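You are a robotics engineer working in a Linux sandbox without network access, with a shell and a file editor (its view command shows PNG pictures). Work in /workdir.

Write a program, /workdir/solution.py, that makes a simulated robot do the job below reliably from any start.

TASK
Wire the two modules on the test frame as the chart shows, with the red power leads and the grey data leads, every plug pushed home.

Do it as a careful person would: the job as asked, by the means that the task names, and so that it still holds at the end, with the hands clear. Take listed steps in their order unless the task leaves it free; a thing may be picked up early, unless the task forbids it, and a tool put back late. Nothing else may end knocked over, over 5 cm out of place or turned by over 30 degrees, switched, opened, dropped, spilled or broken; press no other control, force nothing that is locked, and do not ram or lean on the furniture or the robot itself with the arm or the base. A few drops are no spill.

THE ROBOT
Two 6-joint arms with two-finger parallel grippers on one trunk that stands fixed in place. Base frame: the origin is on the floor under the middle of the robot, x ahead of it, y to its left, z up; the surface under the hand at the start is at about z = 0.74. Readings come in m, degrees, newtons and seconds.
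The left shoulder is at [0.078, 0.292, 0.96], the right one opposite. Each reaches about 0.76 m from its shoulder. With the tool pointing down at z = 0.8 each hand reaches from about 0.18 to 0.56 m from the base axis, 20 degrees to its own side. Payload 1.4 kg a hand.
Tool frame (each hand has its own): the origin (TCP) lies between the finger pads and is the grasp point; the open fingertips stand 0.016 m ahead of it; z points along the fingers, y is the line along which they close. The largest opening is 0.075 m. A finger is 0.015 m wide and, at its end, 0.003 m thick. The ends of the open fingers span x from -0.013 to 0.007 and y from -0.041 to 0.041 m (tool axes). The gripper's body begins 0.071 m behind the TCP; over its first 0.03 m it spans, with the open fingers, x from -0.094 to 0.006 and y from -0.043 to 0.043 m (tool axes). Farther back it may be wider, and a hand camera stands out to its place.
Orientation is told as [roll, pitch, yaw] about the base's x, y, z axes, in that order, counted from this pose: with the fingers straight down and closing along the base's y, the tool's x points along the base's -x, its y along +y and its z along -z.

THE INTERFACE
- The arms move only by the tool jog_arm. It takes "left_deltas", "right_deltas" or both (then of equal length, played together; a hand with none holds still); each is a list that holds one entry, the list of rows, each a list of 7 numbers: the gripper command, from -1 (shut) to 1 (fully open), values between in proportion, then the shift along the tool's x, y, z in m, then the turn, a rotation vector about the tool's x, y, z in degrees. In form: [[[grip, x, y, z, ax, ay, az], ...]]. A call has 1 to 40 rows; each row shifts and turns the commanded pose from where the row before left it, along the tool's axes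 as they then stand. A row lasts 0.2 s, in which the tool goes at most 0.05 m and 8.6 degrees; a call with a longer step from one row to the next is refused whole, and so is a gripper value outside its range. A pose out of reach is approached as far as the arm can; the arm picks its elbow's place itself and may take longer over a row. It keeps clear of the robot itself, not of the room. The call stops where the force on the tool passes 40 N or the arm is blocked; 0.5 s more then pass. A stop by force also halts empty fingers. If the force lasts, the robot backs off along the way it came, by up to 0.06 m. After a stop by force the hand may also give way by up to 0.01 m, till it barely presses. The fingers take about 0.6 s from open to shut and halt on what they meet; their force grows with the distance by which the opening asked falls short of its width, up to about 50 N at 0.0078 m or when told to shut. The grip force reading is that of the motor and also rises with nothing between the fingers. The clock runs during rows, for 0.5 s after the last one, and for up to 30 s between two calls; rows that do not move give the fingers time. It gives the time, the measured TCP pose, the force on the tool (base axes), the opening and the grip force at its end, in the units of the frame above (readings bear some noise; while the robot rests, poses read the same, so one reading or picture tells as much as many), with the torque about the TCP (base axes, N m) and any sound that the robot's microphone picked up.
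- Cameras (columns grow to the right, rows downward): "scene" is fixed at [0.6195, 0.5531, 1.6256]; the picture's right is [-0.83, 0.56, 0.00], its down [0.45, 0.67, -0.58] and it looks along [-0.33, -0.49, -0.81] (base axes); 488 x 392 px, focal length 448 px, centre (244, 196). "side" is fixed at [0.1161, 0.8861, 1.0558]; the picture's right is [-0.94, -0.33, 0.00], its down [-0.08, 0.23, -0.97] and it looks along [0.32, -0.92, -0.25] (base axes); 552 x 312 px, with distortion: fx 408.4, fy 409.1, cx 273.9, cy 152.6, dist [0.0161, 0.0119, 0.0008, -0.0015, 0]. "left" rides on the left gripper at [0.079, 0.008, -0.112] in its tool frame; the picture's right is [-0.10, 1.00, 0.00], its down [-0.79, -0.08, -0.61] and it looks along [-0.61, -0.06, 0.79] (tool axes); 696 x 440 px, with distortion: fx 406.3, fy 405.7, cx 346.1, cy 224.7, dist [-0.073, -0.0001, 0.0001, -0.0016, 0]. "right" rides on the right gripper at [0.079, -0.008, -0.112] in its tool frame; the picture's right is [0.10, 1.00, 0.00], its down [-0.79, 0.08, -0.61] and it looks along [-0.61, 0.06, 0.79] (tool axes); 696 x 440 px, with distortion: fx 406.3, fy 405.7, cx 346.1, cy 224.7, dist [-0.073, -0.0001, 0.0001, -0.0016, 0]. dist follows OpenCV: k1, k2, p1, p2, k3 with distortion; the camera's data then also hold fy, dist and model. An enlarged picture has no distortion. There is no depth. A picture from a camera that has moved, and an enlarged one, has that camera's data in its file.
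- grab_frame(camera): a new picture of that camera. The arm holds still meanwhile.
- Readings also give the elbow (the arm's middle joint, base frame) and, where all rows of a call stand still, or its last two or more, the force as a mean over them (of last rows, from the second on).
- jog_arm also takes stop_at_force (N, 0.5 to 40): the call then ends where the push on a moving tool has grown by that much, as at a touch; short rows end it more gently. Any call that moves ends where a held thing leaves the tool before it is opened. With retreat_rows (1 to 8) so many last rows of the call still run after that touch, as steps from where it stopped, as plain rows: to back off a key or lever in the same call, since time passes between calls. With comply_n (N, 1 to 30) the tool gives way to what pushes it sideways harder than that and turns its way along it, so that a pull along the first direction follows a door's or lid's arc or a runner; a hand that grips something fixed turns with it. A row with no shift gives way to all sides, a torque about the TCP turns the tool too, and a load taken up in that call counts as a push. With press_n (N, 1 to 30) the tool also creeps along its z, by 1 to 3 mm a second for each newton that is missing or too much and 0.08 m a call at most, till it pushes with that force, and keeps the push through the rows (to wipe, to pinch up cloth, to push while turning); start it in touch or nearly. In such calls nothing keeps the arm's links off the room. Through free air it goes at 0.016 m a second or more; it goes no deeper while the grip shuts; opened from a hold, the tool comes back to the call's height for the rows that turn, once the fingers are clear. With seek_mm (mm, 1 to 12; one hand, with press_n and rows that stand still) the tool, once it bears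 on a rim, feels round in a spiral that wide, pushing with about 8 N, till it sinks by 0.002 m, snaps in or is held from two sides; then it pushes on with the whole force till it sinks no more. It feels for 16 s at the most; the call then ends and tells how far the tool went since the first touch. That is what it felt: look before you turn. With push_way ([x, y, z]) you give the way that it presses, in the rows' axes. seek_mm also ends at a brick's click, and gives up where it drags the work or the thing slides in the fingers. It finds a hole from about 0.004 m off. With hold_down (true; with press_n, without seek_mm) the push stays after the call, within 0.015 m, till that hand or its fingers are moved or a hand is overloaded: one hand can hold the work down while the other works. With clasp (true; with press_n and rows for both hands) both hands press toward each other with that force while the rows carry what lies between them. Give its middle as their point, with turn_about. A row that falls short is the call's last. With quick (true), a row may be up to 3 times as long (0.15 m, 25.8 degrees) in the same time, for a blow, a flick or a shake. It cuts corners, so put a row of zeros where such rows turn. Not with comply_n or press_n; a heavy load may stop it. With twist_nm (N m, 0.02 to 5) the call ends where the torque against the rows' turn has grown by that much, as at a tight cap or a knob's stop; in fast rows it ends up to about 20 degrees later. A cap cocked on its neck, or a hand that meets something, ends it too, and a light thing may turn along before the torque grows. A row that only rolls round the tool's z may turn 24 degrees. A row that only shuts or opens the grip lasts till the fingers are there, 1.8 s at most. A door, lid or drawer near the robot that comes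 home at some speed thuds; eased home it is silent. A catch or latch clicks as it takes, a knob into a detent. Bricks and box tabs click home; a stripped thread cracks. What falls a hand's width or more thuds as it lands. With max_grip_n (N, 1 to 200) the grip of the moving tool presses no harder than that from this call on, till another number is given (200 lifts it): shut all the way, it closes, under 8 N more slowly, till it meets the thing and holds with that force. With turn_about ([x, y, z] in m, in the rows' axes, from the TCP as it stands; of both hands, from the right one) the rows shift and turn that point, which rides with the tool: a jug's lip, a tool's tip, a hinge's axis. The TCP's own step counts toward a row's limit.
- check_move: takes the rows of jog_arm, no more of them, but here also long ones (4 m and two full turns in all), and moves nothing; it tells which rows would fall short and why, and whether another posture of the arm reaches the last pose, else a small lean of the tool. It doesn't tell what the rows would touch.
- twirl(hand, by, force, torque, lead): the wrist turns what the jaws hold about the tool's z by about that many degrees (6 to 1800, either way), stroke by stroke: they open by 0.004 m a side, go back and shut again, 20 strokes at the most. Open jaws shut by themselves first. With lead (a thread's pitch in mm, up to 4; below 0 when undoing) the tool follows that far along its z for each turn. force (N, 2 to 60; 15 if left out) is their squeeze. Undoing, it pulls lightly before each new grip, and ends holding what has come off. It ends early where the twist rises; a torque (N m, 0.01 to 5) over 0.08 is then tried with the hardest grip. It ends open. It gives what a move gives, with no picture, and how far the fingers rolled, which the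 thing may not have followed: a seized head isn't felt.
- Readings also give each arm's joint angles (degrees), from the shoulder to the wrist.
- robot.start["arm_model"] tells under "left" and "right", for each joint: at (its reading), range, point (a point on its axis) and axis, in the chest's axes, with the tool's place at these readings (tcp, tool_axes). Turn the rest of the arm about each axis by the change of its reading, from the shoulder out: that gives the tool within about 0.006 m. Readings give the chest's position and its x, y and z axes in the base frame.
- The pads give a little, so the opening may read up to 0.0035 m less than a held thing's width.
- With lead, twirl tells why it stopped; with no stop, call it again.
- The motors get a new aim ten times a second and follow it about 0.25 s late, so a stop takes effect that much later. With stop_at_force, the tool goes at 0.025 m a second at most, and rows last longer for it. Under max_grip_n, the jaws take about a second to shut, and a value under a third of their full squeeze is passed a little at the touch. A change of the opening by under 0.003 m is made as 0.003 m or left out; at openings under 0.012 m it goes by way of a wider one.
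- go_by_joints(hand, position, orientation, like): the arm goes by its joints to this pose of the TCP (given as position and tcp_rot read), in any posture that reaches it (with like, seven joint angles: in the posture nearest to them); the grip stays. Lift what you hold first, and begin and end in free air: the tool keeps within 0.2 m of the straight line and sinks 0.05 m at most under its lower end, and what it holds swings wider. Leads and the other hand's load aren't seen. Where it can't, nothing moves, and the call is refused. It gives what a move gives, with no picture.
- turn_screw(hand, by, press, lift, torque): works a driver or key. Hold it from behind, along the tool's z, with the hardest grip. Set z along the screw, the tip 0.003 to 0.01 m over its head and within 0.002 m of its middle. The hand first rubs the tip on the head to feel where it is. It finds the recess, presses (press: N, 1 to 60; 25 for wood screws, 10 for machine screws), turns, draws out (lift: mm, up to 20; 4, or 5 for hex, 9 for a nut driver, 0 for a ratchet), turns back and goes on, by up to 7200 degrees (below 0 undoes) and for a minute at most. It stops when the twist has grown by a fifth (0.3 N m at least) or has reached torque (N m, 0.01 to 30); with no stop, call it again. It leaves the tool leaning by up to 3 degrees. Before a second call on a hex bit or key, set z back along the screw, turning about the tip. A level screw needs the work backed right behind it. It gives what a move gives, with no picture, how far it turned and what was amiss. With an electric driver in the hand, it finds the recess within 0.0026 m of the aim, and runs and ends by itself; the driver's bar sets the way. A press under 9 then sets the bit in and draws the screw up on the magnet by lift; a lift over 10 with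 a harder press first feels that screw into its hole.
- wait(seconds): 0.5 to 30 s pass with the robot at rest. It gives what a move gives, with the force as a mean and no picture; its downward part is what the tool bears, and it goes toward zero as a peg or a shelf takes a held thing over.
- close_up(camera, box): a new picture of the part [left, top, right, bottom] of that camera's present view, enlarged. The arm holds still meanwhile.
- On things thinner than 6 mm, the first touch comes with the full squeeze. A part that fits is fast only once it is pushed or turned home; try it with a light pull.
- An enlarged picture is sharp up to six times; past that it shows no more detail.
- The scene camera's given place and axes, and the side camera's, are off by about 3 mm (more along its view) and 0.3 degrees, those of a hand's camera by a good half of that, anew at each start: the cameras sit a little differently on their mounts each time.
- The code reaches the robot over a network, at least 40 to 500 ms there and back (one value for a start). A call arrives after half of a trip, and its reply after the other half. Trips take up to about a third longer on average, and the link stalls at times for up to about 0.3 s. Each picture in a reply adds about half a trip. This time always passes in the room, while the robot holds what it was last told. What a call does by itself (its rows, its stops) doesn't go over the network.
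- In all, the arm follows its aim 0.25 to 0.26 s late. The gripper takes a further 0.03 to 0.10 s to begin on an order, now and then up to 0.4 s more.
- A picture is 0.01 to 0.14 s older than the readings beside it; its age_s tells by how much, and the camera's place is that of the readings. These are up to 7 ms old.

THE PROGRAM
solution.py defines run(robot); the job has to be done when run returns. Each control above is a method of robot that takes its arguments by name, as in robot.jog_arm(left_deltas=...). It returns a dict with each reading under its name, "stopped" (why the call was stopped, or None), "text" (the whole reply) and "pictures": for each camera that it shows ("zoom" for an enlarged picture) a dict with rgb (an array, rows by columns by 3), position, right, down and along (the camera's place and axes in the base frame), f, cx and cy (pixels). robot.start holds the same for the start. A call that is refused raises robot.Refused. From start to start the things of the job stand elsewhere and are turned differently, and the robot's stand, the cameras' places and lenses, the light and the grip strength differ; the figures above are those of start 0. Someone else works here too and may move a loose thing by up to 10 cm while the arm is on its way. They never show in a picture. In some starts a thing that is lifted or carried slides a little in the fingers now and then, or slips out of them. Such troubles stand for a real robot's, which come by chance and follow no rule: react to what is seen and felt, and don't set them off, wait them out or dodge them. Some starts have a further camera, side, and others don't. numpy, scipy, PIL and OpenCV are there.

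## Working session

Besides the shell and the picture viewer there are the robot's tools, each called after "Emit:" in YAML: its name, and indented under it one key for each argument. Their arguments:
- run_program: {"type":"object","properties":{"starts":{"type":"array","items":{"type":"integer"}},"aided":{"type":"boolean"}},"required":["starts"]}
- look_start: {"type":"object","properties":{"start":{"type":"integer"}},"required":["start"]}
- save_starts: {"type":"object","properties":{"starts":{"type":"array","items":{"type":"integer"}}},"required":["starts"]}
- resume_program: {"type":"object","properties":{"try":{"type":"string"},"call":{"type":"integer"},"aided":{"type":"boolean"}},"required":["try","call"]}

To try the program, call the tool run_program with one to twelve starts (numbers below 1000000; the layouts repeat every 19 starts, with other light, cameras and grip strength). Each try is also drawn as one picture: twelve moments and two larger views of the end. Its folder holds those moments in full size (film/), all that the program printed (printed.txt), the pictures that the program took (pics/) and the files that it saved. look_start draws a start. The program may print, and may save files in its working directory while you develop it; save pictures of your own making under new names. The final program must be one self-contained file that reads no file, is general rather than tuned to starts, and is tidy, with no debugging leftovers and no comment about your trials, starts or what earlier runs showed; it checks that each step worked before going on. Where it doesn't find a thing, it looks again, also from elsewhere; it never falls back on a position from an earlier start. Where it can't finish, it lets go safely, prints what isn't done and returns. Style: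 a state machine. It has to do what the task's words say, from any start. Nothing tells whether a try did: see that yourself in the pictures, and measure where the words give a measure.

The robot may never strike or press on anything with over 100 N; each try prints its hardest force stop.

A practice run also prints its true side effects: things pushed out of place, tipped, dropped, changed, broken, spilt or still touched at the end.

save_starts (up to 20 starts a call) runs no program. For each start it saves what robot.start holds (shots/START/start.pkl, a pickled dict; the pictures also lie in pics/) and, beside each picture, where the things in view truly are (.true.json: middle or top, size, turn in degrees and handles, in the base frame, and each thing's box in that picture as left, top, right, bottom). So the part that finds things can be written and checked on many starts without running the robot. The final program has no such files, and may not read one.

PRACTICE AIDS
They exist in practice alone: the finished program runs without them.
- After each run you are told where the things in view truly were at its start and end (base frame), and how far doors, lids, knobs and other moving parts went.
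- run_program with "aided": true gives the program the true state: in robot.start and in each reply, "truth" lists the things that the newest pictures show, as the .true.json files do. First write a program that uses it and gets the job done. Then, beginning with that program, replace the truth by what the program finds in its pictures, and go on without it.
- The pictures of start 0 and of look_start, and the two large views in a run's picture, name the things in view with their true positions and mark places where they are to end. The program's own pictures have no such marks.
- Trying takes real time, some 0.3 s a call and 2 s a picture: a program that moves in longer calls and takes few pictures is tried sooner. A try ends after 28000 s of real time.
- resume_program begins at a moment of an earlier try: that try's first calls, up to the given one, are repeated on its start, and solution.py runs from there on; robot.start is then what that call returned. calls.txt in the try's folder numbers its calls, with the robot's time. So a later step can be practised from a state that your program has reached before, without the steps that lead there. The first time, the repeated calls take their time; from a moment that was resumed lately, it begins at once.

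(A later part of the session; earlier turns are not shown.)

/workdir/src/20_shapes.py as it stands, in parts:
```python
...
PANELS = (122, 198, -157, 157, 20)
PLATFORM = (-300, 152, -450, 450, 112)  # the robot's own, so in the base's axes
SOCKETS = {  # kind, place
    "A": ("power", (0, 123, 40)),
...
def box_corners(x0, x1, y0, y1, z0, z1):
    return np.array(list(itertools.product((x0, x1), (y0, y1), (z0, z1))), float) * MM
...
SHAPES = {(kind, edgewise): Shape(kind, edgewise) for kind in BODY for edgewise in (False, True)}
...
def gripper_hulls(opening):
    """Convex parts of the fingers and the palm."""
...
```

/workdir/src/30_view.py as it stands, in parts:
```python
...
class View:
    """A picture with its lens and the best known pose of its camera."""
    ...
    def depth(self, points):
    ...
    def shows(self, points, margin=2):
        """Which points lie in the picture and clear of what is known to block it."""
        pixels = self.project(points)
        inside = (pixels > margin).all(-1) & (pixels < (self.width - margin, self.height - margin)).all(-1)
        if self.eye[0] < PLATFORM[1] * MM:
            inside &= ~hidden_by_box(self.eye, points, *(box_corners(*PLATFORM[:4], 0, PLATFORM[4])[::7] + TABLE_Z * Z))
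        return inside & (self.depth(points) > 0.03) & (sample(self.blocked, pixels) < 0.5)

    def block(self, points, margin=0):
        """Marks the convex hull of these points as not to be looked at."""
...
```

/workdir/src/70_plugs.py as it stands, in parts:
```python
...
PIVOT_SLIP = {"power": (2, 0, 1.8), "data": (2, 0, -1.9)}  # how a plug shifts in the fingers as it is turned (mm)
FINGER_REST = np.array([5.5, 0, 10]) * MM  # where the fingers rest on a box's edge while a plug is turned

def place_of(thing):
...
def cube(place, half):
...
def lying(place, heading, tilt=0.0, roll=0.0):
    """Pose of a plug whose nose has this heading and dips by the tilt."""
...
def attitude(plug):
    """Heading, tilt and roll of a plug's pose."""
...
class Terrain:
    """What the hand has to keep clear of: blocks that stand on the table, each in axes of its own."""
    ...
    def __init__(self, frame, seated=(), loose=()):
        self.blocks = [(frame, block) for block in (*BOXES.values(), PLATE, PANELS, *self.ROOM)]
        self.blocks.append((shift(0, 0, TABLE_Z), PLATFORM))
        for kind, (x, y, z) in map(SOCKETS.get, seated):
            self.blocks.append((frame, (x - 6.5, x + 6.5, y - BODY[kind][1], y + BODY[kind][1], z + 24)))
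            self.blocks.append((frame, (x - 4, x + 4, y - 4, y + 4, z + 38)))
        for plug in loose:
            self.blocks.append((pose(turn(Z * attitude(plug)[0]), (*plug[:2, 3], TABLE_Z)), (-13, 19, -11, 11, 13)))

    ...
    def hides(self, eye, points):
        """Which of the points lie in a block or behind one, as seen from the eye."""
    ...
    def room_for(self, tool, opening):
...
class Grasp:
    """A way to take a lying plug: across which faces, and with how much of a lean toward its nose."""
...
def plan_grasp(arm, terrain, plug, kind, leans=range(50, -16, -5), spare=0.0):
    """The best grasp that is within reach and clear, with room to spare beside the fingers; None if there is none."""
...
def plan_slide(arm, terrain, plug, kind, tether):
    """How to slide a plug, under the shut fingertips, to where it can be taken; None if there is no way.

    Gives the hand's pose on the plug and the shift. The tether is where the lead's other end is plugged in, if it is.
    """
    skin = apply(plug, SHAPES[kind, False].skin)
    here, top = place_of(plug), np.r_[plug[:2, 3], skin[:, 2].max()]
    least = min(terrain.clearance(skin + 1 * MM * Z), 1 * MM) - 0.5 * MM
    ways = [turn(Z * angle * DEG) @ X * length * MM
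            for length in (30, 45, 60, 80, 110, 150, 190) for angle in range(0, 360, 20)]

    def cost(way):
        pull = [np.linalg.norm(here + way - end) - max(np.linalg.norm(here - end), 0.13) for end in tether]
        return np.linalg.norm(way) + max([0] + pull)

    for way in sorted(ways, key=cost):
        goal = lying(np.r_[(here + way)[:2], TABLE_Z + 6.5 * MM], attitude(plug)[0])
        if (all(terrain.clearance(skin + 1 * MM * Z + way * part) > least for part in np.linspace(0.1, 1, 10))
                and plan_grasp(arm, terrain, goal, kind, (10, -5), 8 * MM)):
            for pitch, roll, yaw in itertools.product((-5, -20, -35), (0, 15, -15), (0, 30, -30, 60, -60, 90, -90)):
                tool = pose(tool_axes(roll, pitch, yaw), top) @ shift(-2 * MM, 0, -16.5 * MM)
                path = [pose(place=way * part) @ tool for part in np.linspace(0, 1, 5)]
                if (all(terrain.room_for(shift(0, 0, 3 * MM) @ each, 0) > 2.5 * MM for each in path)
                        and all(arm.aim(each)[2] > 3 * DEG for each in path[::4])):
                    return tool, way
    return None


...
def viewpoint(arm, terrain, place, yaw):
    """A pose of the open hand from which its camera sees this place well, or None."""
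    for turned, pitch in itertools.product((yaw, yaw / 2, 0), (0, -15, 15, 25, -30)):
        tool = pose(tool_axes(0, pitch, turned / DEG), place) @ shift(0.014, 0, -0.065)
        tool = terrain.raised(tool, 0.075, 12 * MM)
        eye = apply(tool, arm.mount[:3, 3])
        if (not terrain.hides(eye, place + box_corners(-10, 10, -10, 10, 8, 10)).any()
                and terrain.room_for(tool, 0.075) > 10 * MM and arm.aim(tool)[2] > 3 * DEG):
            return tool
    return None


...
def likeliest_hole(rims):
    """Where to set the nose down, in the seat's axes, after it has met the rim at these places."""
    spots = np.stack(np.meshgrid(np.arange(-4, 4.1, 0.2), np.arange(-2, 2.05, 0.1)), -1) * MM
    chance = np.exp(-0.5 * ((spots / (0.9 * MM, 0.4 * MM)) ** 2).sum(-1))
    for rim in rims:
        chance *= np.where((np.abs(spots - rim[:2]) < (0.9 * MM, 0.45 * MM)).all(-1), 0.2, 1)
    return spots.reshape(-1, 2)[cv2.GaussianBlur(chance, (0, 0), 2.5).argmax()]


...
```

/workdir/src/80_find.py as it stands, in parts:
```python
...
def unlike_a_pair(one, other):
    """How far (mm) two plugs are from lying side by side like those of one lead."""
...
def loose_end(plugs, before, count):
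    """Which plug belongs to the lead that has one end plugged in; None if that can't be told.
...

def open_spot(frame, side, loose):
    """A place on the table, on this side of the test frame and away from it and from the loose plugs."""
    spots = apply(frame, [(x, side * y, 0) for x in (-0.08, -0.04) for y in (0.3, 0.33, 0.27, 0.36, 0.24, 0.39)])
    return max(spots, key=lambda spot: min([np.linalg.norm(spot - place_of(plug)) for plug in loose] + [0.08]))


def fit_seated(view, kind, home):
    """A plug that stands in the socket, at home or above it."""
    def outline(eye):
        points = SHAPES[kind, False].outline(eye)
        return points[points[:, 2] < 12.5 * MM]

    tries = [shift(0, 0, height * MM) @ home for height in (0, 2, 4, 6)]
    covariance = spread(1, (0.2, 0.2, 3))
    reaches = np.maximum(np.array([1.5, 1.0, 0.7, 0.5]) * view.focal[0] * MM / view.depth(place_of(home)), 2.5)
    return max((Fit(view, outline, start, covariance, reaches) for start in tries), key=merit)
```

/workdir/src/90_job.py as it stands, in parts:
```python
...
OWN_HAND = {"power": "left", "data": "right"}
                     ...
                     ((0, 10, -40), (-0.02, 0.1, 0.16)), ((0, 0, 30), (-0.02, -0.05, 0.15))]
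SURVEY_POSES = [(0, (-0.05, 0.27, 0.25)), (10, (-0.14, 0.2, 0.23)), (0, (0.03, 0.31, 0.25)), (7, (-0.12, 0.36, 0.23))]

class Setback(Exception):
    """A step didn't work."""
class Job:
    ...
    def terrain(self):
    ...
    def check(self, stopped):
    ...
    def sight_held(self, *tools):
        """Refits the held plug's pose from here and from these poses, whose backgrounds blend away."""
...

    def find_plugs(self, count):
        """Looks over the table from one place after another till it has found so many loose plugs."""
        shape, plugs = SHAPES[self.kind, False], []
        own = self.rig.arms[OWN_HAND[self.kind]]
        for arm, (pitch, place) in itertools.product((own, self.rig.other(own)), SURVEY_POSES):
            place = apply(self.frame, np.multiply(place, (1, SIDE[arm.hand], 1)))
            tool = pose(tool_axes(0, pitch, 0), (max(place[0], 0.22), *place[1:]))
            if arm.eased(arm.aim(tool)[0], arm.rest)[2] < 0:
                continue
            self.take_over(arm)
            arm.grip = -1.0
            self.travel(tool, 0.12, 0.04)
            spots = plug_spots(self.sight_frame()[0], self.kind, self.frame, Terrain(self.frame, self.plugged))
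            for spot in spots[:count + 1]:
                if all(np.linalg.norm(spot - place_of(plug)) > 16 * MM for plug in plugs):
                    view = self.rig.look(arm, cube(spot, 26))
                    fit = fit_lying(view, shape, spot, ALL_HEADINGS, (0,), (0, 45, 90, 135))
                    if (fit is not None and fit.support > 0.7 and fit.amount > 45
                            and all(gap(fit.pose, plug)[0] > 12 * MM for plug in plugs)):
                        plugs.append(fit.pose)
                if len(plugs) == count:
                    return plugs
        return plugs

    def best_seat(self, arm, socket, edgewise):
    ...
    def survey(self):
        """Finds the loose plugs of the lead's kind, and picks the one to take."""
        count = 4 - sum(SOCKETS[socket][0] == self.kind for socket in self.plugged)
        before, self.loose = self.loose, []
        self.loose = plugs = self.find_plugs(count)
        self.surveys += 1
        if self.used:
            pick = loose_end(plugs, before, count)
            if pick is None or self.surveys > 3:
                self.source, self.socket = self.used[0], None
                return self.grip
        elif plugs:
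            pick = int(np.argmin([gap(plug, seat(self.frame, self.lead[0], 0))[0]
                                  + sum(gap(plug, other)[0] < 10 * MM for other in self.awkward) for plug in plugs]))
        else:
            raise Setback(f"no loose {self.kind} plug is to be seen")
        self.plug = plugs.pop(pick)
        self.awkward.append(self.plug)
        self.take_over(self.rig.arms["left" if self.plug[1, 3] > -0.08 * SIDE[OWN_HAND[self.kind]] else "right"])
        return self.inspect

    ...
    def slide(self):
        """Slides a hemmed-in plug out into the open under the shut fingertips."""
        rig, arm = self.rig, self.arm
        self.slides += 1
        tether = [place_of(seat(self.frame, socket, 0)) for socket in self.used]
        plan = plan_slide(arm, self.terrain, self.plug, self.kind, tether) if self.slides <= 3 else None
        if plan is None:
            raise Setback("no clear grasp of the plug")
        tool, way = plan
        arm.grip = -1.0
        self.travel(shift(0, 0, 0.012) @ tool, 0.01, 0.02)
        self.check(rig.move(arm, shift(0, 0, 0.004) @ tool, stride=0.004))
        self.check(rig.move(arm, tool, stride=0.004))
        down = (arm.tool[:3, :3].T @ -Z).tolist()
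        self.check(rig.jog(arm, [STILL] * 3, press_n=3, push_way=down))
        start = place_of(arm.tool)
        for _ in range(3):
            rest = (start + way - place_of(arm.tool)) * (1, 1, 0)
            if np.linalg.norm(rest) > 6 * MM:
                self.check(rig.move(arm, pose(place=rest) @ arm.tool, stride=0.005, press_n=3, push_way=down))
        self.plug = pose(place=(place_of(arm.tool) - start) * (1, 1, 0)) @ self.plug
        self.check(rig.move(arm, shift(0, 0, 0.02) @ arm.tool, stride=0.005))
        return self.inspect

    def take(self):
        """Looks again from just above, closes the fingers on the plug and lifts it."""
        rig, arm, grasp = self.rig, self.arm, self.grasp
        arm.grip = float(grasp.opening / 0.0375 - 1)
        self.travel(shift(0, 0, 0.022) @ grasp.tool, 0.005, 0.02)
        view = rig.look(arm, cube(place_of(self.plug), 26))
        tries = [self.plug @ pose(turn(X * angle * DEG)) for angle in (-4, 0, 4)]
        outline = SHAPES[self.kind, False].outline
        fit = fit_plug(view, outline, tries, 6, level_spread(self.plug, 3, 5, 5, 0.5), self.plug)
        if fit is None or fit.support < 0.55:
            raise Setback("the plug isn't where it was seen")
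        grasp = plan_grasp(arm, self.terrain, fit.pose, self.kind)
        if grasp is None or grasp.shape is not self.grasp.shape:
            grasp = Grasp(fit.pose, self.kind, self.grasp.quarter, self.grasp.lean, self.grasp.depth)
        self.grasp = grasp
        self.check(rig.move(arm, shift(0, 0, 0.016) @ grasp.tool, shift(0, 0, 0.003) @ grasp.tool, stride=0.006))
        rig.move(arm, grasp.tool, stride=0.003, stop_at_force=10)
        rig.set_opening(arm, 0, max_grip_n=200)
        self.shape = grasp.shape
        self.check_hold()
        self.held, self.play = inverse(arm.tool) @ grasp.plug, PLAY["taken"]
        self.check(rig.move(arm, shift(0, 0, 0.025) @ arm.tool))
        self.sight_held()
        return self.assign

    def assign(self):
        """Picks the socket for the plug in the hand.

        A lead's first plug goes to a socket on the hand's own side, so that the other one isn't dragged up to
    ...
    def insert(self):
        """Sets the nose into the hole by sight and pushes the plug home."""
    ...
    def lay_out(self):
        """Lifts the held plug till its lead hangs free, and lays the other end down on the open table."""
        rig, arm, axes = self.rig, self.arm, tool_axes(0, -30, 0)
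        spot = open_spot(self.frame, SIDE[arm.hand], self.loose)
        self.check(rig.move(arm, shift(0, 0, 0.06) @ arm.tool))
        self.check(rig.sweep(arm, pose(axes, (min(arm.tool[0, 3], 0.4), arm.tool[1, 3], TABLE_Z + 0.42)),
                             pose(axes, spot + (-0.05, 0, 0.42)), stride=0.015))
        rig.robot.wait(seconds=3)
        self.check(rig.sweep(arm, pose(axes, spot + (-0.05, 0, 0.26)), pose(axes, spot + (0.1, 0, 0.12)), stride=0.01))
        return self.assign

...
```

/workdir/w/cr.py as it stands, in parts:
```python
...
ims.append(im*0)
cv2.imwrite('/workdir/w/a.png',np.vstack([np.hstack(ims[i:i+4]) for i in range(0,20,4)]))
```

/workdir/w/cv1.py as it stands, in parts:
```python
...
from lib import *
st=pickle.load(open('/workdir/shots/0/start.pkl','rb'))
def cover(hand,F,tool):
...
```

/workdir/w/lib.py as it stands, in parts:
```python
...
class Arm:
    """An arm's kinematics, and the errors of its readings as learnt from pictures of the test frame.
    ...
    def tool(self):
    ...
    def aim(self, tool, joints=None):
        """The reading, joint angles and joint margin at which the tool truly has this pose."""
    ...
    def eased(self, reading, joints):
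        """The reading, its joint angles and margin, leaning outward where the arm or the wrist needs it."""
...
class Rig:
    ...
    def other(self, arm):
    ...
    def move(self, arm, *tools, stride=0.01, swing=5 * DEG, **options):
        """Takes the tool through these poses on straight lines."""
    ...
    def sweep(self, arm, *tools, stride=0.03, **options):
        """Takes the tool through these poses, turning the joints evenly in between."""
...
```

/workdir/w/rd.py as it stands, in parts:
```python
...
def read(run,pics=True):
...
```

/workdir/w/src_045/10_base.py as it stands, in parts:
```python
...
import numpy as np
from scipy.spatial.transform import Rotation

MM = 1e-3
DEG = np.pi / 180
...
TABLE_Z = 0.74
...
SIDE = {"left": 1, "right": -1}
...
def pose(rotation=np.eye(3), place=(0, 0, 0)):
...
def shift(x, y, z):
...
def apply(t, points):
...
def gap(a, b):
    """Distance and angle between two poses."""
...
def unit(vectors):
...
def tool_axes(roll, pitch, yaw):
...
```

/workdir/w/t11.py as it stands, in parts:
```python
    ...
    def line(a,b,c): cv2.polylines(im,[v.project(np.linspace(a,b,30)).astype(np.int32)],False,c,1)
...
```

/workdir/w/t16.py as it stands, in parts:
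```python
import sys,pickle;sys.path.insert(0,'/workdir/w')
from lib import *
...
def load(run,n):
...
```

```bash
cd /workdir; cp -r src w/src_050; python3 - <<'E'
import re
def sub(f,a,b,n=1):
    s=open('src/'+f).read();assert s.count(a)>=1,(f,a);assert n!=1 or s.count(a)==1,(f,a,s.count(a));open('src/'+f,'w').write(s.replace(a,b))
sub('20_shapes.py','''PLATFORM = (-300, 152, -450, 450, 112)  # the robot's own, so in the base's axes
''','''# The robot's own platform, which overhangs the table, and the shoulders on it.
ROBOT_AXES = shift(0, 0, TABLE_Z + 70 * MM)
PLATFORM = (-300, 168, -450, 450, 42)
SHOULDERS = [(0, 122, y - 35, y + 35, 195) for y in (-292, 292)]
''')
sub('30_view.py','''*(box_corners(*PLATFORM[:4], 0, PLATFORM[4])[::7] + TABLE_Z * Z))''','''*apply(ROBOT_AXES, box_corners(*PLATFORM[:4], 0, PLATFORM[4])[::7]))''')
sub('70_plugs.py','''        self.blocks.append((shift(0, 0, TABLE_Z), PLATFORM))
''','''        self.blocks += [(ROBOT_AXES, block) for block in (PLATFORM, *SHOULDERS)]
''')
sub('70_plugs.py','(0, -15, 15, 25, -30)):','(0, -15, 15, 25, 35, -30)):')
sub('70_plugs.py','itertools.product((-5, -20, -35), (0, 15, -15)','itertools.product((-5, -20, 15, -35), (0, 15, -15)')
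sub('70_plugs.py','''((spots / (0.9 * MM, 0.4 * MM)) ** 2).sum(-1))''','''(((spots - HOLE) / (0.9 * MM, 0.4 * MM)) ** 2).sum(-1))''')
sub('70_plugs.py','''FINGER_REST =''','''HOLE = np.array([-0.7, 0.15]) * MM  # where a nose that is in its hole appears to be, in the seat's axes
FINGER_REST =''')
s=open('src/80_find.py').read()
a=s.index('def open_spot');b=s.index('def fit_seated')
s=s[:a]+'''def trails(plugs):
    """Points of the table where the cables of these plugs lie, if they run straight."""
    lengths = np.outer(np.linspace(0, -0.18, 19), Z)
    return np.reshape([apply(lying(place_of(plug), attitude(plug)[0]), lengths)[:, :2] for plug in plugs], (-1, 2))


def strangers(plug, others):
    """Those of the other plugs that belong to another lead, before any has been moved."""
    return sorted(others, key=lambda other: unlike_a_pair(plug, other))[1:]


def may_be_tangled(plug, others):
    """Whether the plug's lead may lie across another one."""
    others = sorted(others, key=lambda other: unlike_a_pair(plug, other))
    return len(others) > 1 and cdist(trails([plug, others[0]]), trails(others[1:])).min() < 12 * MM


def open_spot(frame, side, loose):
    """A place on the table, on this side of the test frame and away from it and from the loose leads."""
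    spots = np.array([(x, frame[1, 3] + side * y) for x in (0.28, 0.32) for y in (0.3, 0.33, 0.27, 0.36, 0.24, 0.39)])
    return spots[cdist(spots + (0.02, 0), trails(loose)).min(1, initial=0.07).argmax()]


'''+s[b:]
open('src/80_find.py','w').write(s)
sub('10_base.py','from scipy.spatial.transform','from scipy.spatial.distance import cdist\nfrom scipy.spatial.transform')
sub('90_job.py','''(10, (-0.14, 0.2, 0.23)), (0, (0.03, 0.31, 0.25)), (7, (-0.12, 0.36, 0.23))]''','''(24, (-0.12, 0.2, 0.15)), (0, (0.03, 0.31, 0.25)), (7, (-0.12, 0.36, 0.23))]''')
sub('90_job.py','''    def find_plugs(self, count):
        """Looks over the table from one place after another till it has found so many loose plugs."""
        shape, plugs = SHAPES[self.kind, False], []
        own = self.rig.arms[OWN_HAND[self.kind]]
        for arm, (pitch, place) in itertools.product((own, self.rig.other(own)), SURVEY_POSES):
''','''    def find_plugs(self, arm, count):
        """Looks over the arm's side of the table from one place after another till so many loose plugs are known."""
        shape, plugs = SHAPES[self.kind, False], self.loose
        for pitch, place in SURVEY_POSES:
''')
sub('90_job.py','''                if len(plugs) == count:
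                    return plugs
        return plugs
''','''                if len(plugs) == count:
                    return
''')
sub('90_job.py','''        before, self.loose = self.loose, []
        self.loose = plugs = self.find_plugs(count)
        self.surveys += 1
''','''        before, plugs, own = self.loose, [], self.rig.arms[OWN_HAND[self.kind]]
        self.loose = plugs
        self.find_plugs(own, count)
        if not plugs or self.used and loose_end(plugs, before, count) is None:
            self.find_plugs(self.rig.other(own), count)
        self.surveys += 1
''')
sub('90_job.py','''        if fit is None or fit.support < 0.55:
            raise Setback("the plug isn't where it was seen")
        grasp = plan_grasp(arm, self.terrain, fit.pose, self.kind)
        if grasp is None or grasp.shape is not self.grasp.shape:
            grasp = Grasp(fit.pose, self.kind, self.grasp.quarter, self.grasp.lean, self.grasp.depth)
''','''        hidden = self.terrain.hides(view.eye, cube(place_of(self.plug) + 7 * MM * Z, 6)).mean()
        if hidden < 0.5 and fit is not None and fit.support > 0.55:
            self.plug = fit.pose
        elif not hidden:
            raise Setback("the plug isn't where it was seen")
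        grasp = plan_grasp(arm, self.terrain, self.plug, self.kind)
        if grasp is None or grasp.shape is not self.grasp.shape:
            grasp = Grasp(self.plug, self.kind, self.grasp.quarter, self.grasp.lean, self.grasp.depth)
''')
sub('90_job.py','''        self.sight_held()
        return self.assign
''','''        self.sight_held()
        if not self.used and may_be_tangled(self.plug, self.loose):
            self.loose = strangers(self.plug, self.loose)
            return self.lay_out
        return self.assign
''')
sub('90_job.py','''        rig, arm, axes = self.rig, self.arm, tool_axes(0, -30, 0)
        spot = open_spot(self.frame, SIDE[arm.hand], self.loose)
        self.check(rig.move(arm, shift(0, 0, 0.06) @ arm.tool))
        self.check(rig.sweep(arm, pose(axes, (min(arm.tool[0, 3], 0.4), arm.tool[1, 3], TABLE_Z + 0.42)),
                             pose(axes, spot + (-0.05, 0, 0.42)), stride=0.015))
        rig.robot.wait(seconds=3)
        self.check(rig.sweep(arm, pose(axes, spot + (-0.05, 0, 0.26)), pose(axes, spot + (0.1, 0, 0.12)), stride=0.01))
''','''        rig, arm = self.rig, self.arm
        x, y = open_spot(self.frame, SIDE[arm.hand], self.loose)
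        path = [(np.clip(arm.tool[0, 3], 0.28, 0.4), arm.tool[1, 3], 0.42), (x, y, 0.42), (x, y, 0.26), (x + 0.15, y, 0.12)]
        path = [pose(tool_axes(0, -30, 0), place + TABLE_Z * Z) for place in path]
        self.check(rig.move(arm, shift(0, 0, 0.06) @ arm.tool))
        self.check(rig.sweep(arm, *path[:2], stride=0.015))
        rig.robot.wait(seconds=3)
        self.check(rig.sweep(arm, *path[2:], stride=0.01))
''')
sub('90_job.py','press_n=3','press_n=1.5',0)
E
cat > w/t44.py <<'E'
import sys,pickle;sys.path.insert(0,'/workdir/w')
from t16 import *
st=pickle.load(open('/workdir/shots/0/start.pkl','rb'))
def cover(hand,F,tool):
    a=Arm(hand,st);r,j,m=a.eased(a.aim(tool)[0],a.rest)
    v=View(a.lens,r@a.mount)
    for h in gripper_hulls(0): v.block(apply(r,h),3)
    x,y=np.meshgrid(np.arange(.145,.56,.004),np.arange(-.1,.6,.004),indexing='ij');P=np.dstack([x,y,x*0+.747]).reshape(-1,3)
    ok=v.shows(P,14)&~Terrain(F).hides(v.eye,P)
    res=v.focal[0]/v.depth(P)*1e-3*np.sqrt(np.abs(unit(P-v.eye)[:,2]))
    return (ok*res).reshape(x.shape),m,gap(r,tool)[1]/DEG,Terrain(F).room_for(r,0)
rows=[]
for fx,fy in((.322,-.09),(.322,.04),(.422,.04)):
  F=shift(fx,fy,.74);ims=[]
  for p,pl in SURVEY_POSES:
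    pl=np.maximum(apply(F,pl),(.22,-1,0))
    c,m,e,room=cover('left',F,pose(tool_axes(0,p,0),pl))
    im=cv2.applyColorMap(np.clip(c*150,0,255).astype(np.uint8),cv2.COLORMAP_JET)
    g=lambda x,y:(int((y+fy+.1)/.004),int((x+fx-.145)/.004))
    cv2.rectangle(im,g(-.057,-.168),g(.205,.168),(255,255,255));cv2.line(im,g(.18-fx,-1),g(.18-fx,1),(0,0,0))
    im=cv2.resize(im[::-1,::-1].copy(),None,fx=1.8,fy=1.8);cv2.putText(im,f'p{p} m{m/DEG:.0f} e{e:.0f} room{room*1e3:.0f}',(3,14),0,.45,(255,255,255));ims.append(im)
  rows+=[np.hstack(ims)]
cv2.imwrite('/workdir/w/a.png',np.vstack(rows))
a=Arm('left',st)
for x,y,z in[(.28,.3,1.16),(.28,.3,1.0),(.28,.13,1.16),(.28,.46,1.16),(.4,-.1,1.16),(.47,.3,.86),(.47,.13,.86),(.47,.46,.86)]:
    t=pose(tool_axes(0,-30,0),(x,y,z));r,j,m=a.eased(a.aim(t)[0],a.rest);print(x,y,z,'m%.0f e%.0f room %.0f'%(m/DEG,gap(r,t)[1]/DEG,Terrain(F).room_for(r,.02)*1e3))
E
w/b; python3 w/t44.py
```

```text
0.28 0.3 1.16 m2 e4 room 154
0.28 0.3 1.0 m32 e0 room 22
0.28 0.13 1.16 m5 e10 room 153
0.28 0.46 1.16 m5 e9 room 153
0.4 -0.1 1.16 m8 e34 room 139
0.47 0.3 0.86 m62 e0 room 85
0.47 0.13 0.86 m59 e0 room 64
0.47 0.46 0.86 m61 e0 room 59
```

View /workdir/w/a.png

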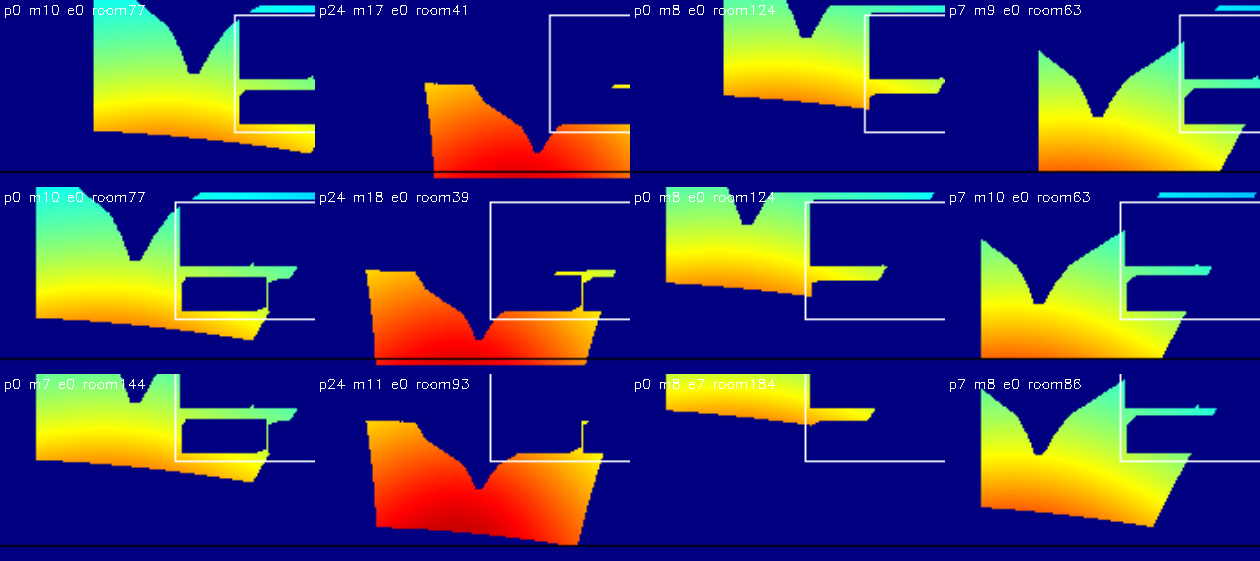

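```bash
cd /workdir; python3 - <<'E'
s=open('src/90_job.py').read()
a="(24, (-0.12, 0.2, 0.15)), (0, (0.03, 0.31, 0.25)), (7, (-0.12, 0.36, 0.23))]"
assert a in s
open('src/90_job.py','w').write(s.replace(a,"(20, (-0.11, 0.19, 0.18)), (7, (-0.12, 0.36, 0.23)), (0, (0.03, 0.31, 0.25))]"))
E
echo "LIMIT=1100" > w/x0.py; EXTRA=w/x0.py w/b
```

```text
(no output)
```

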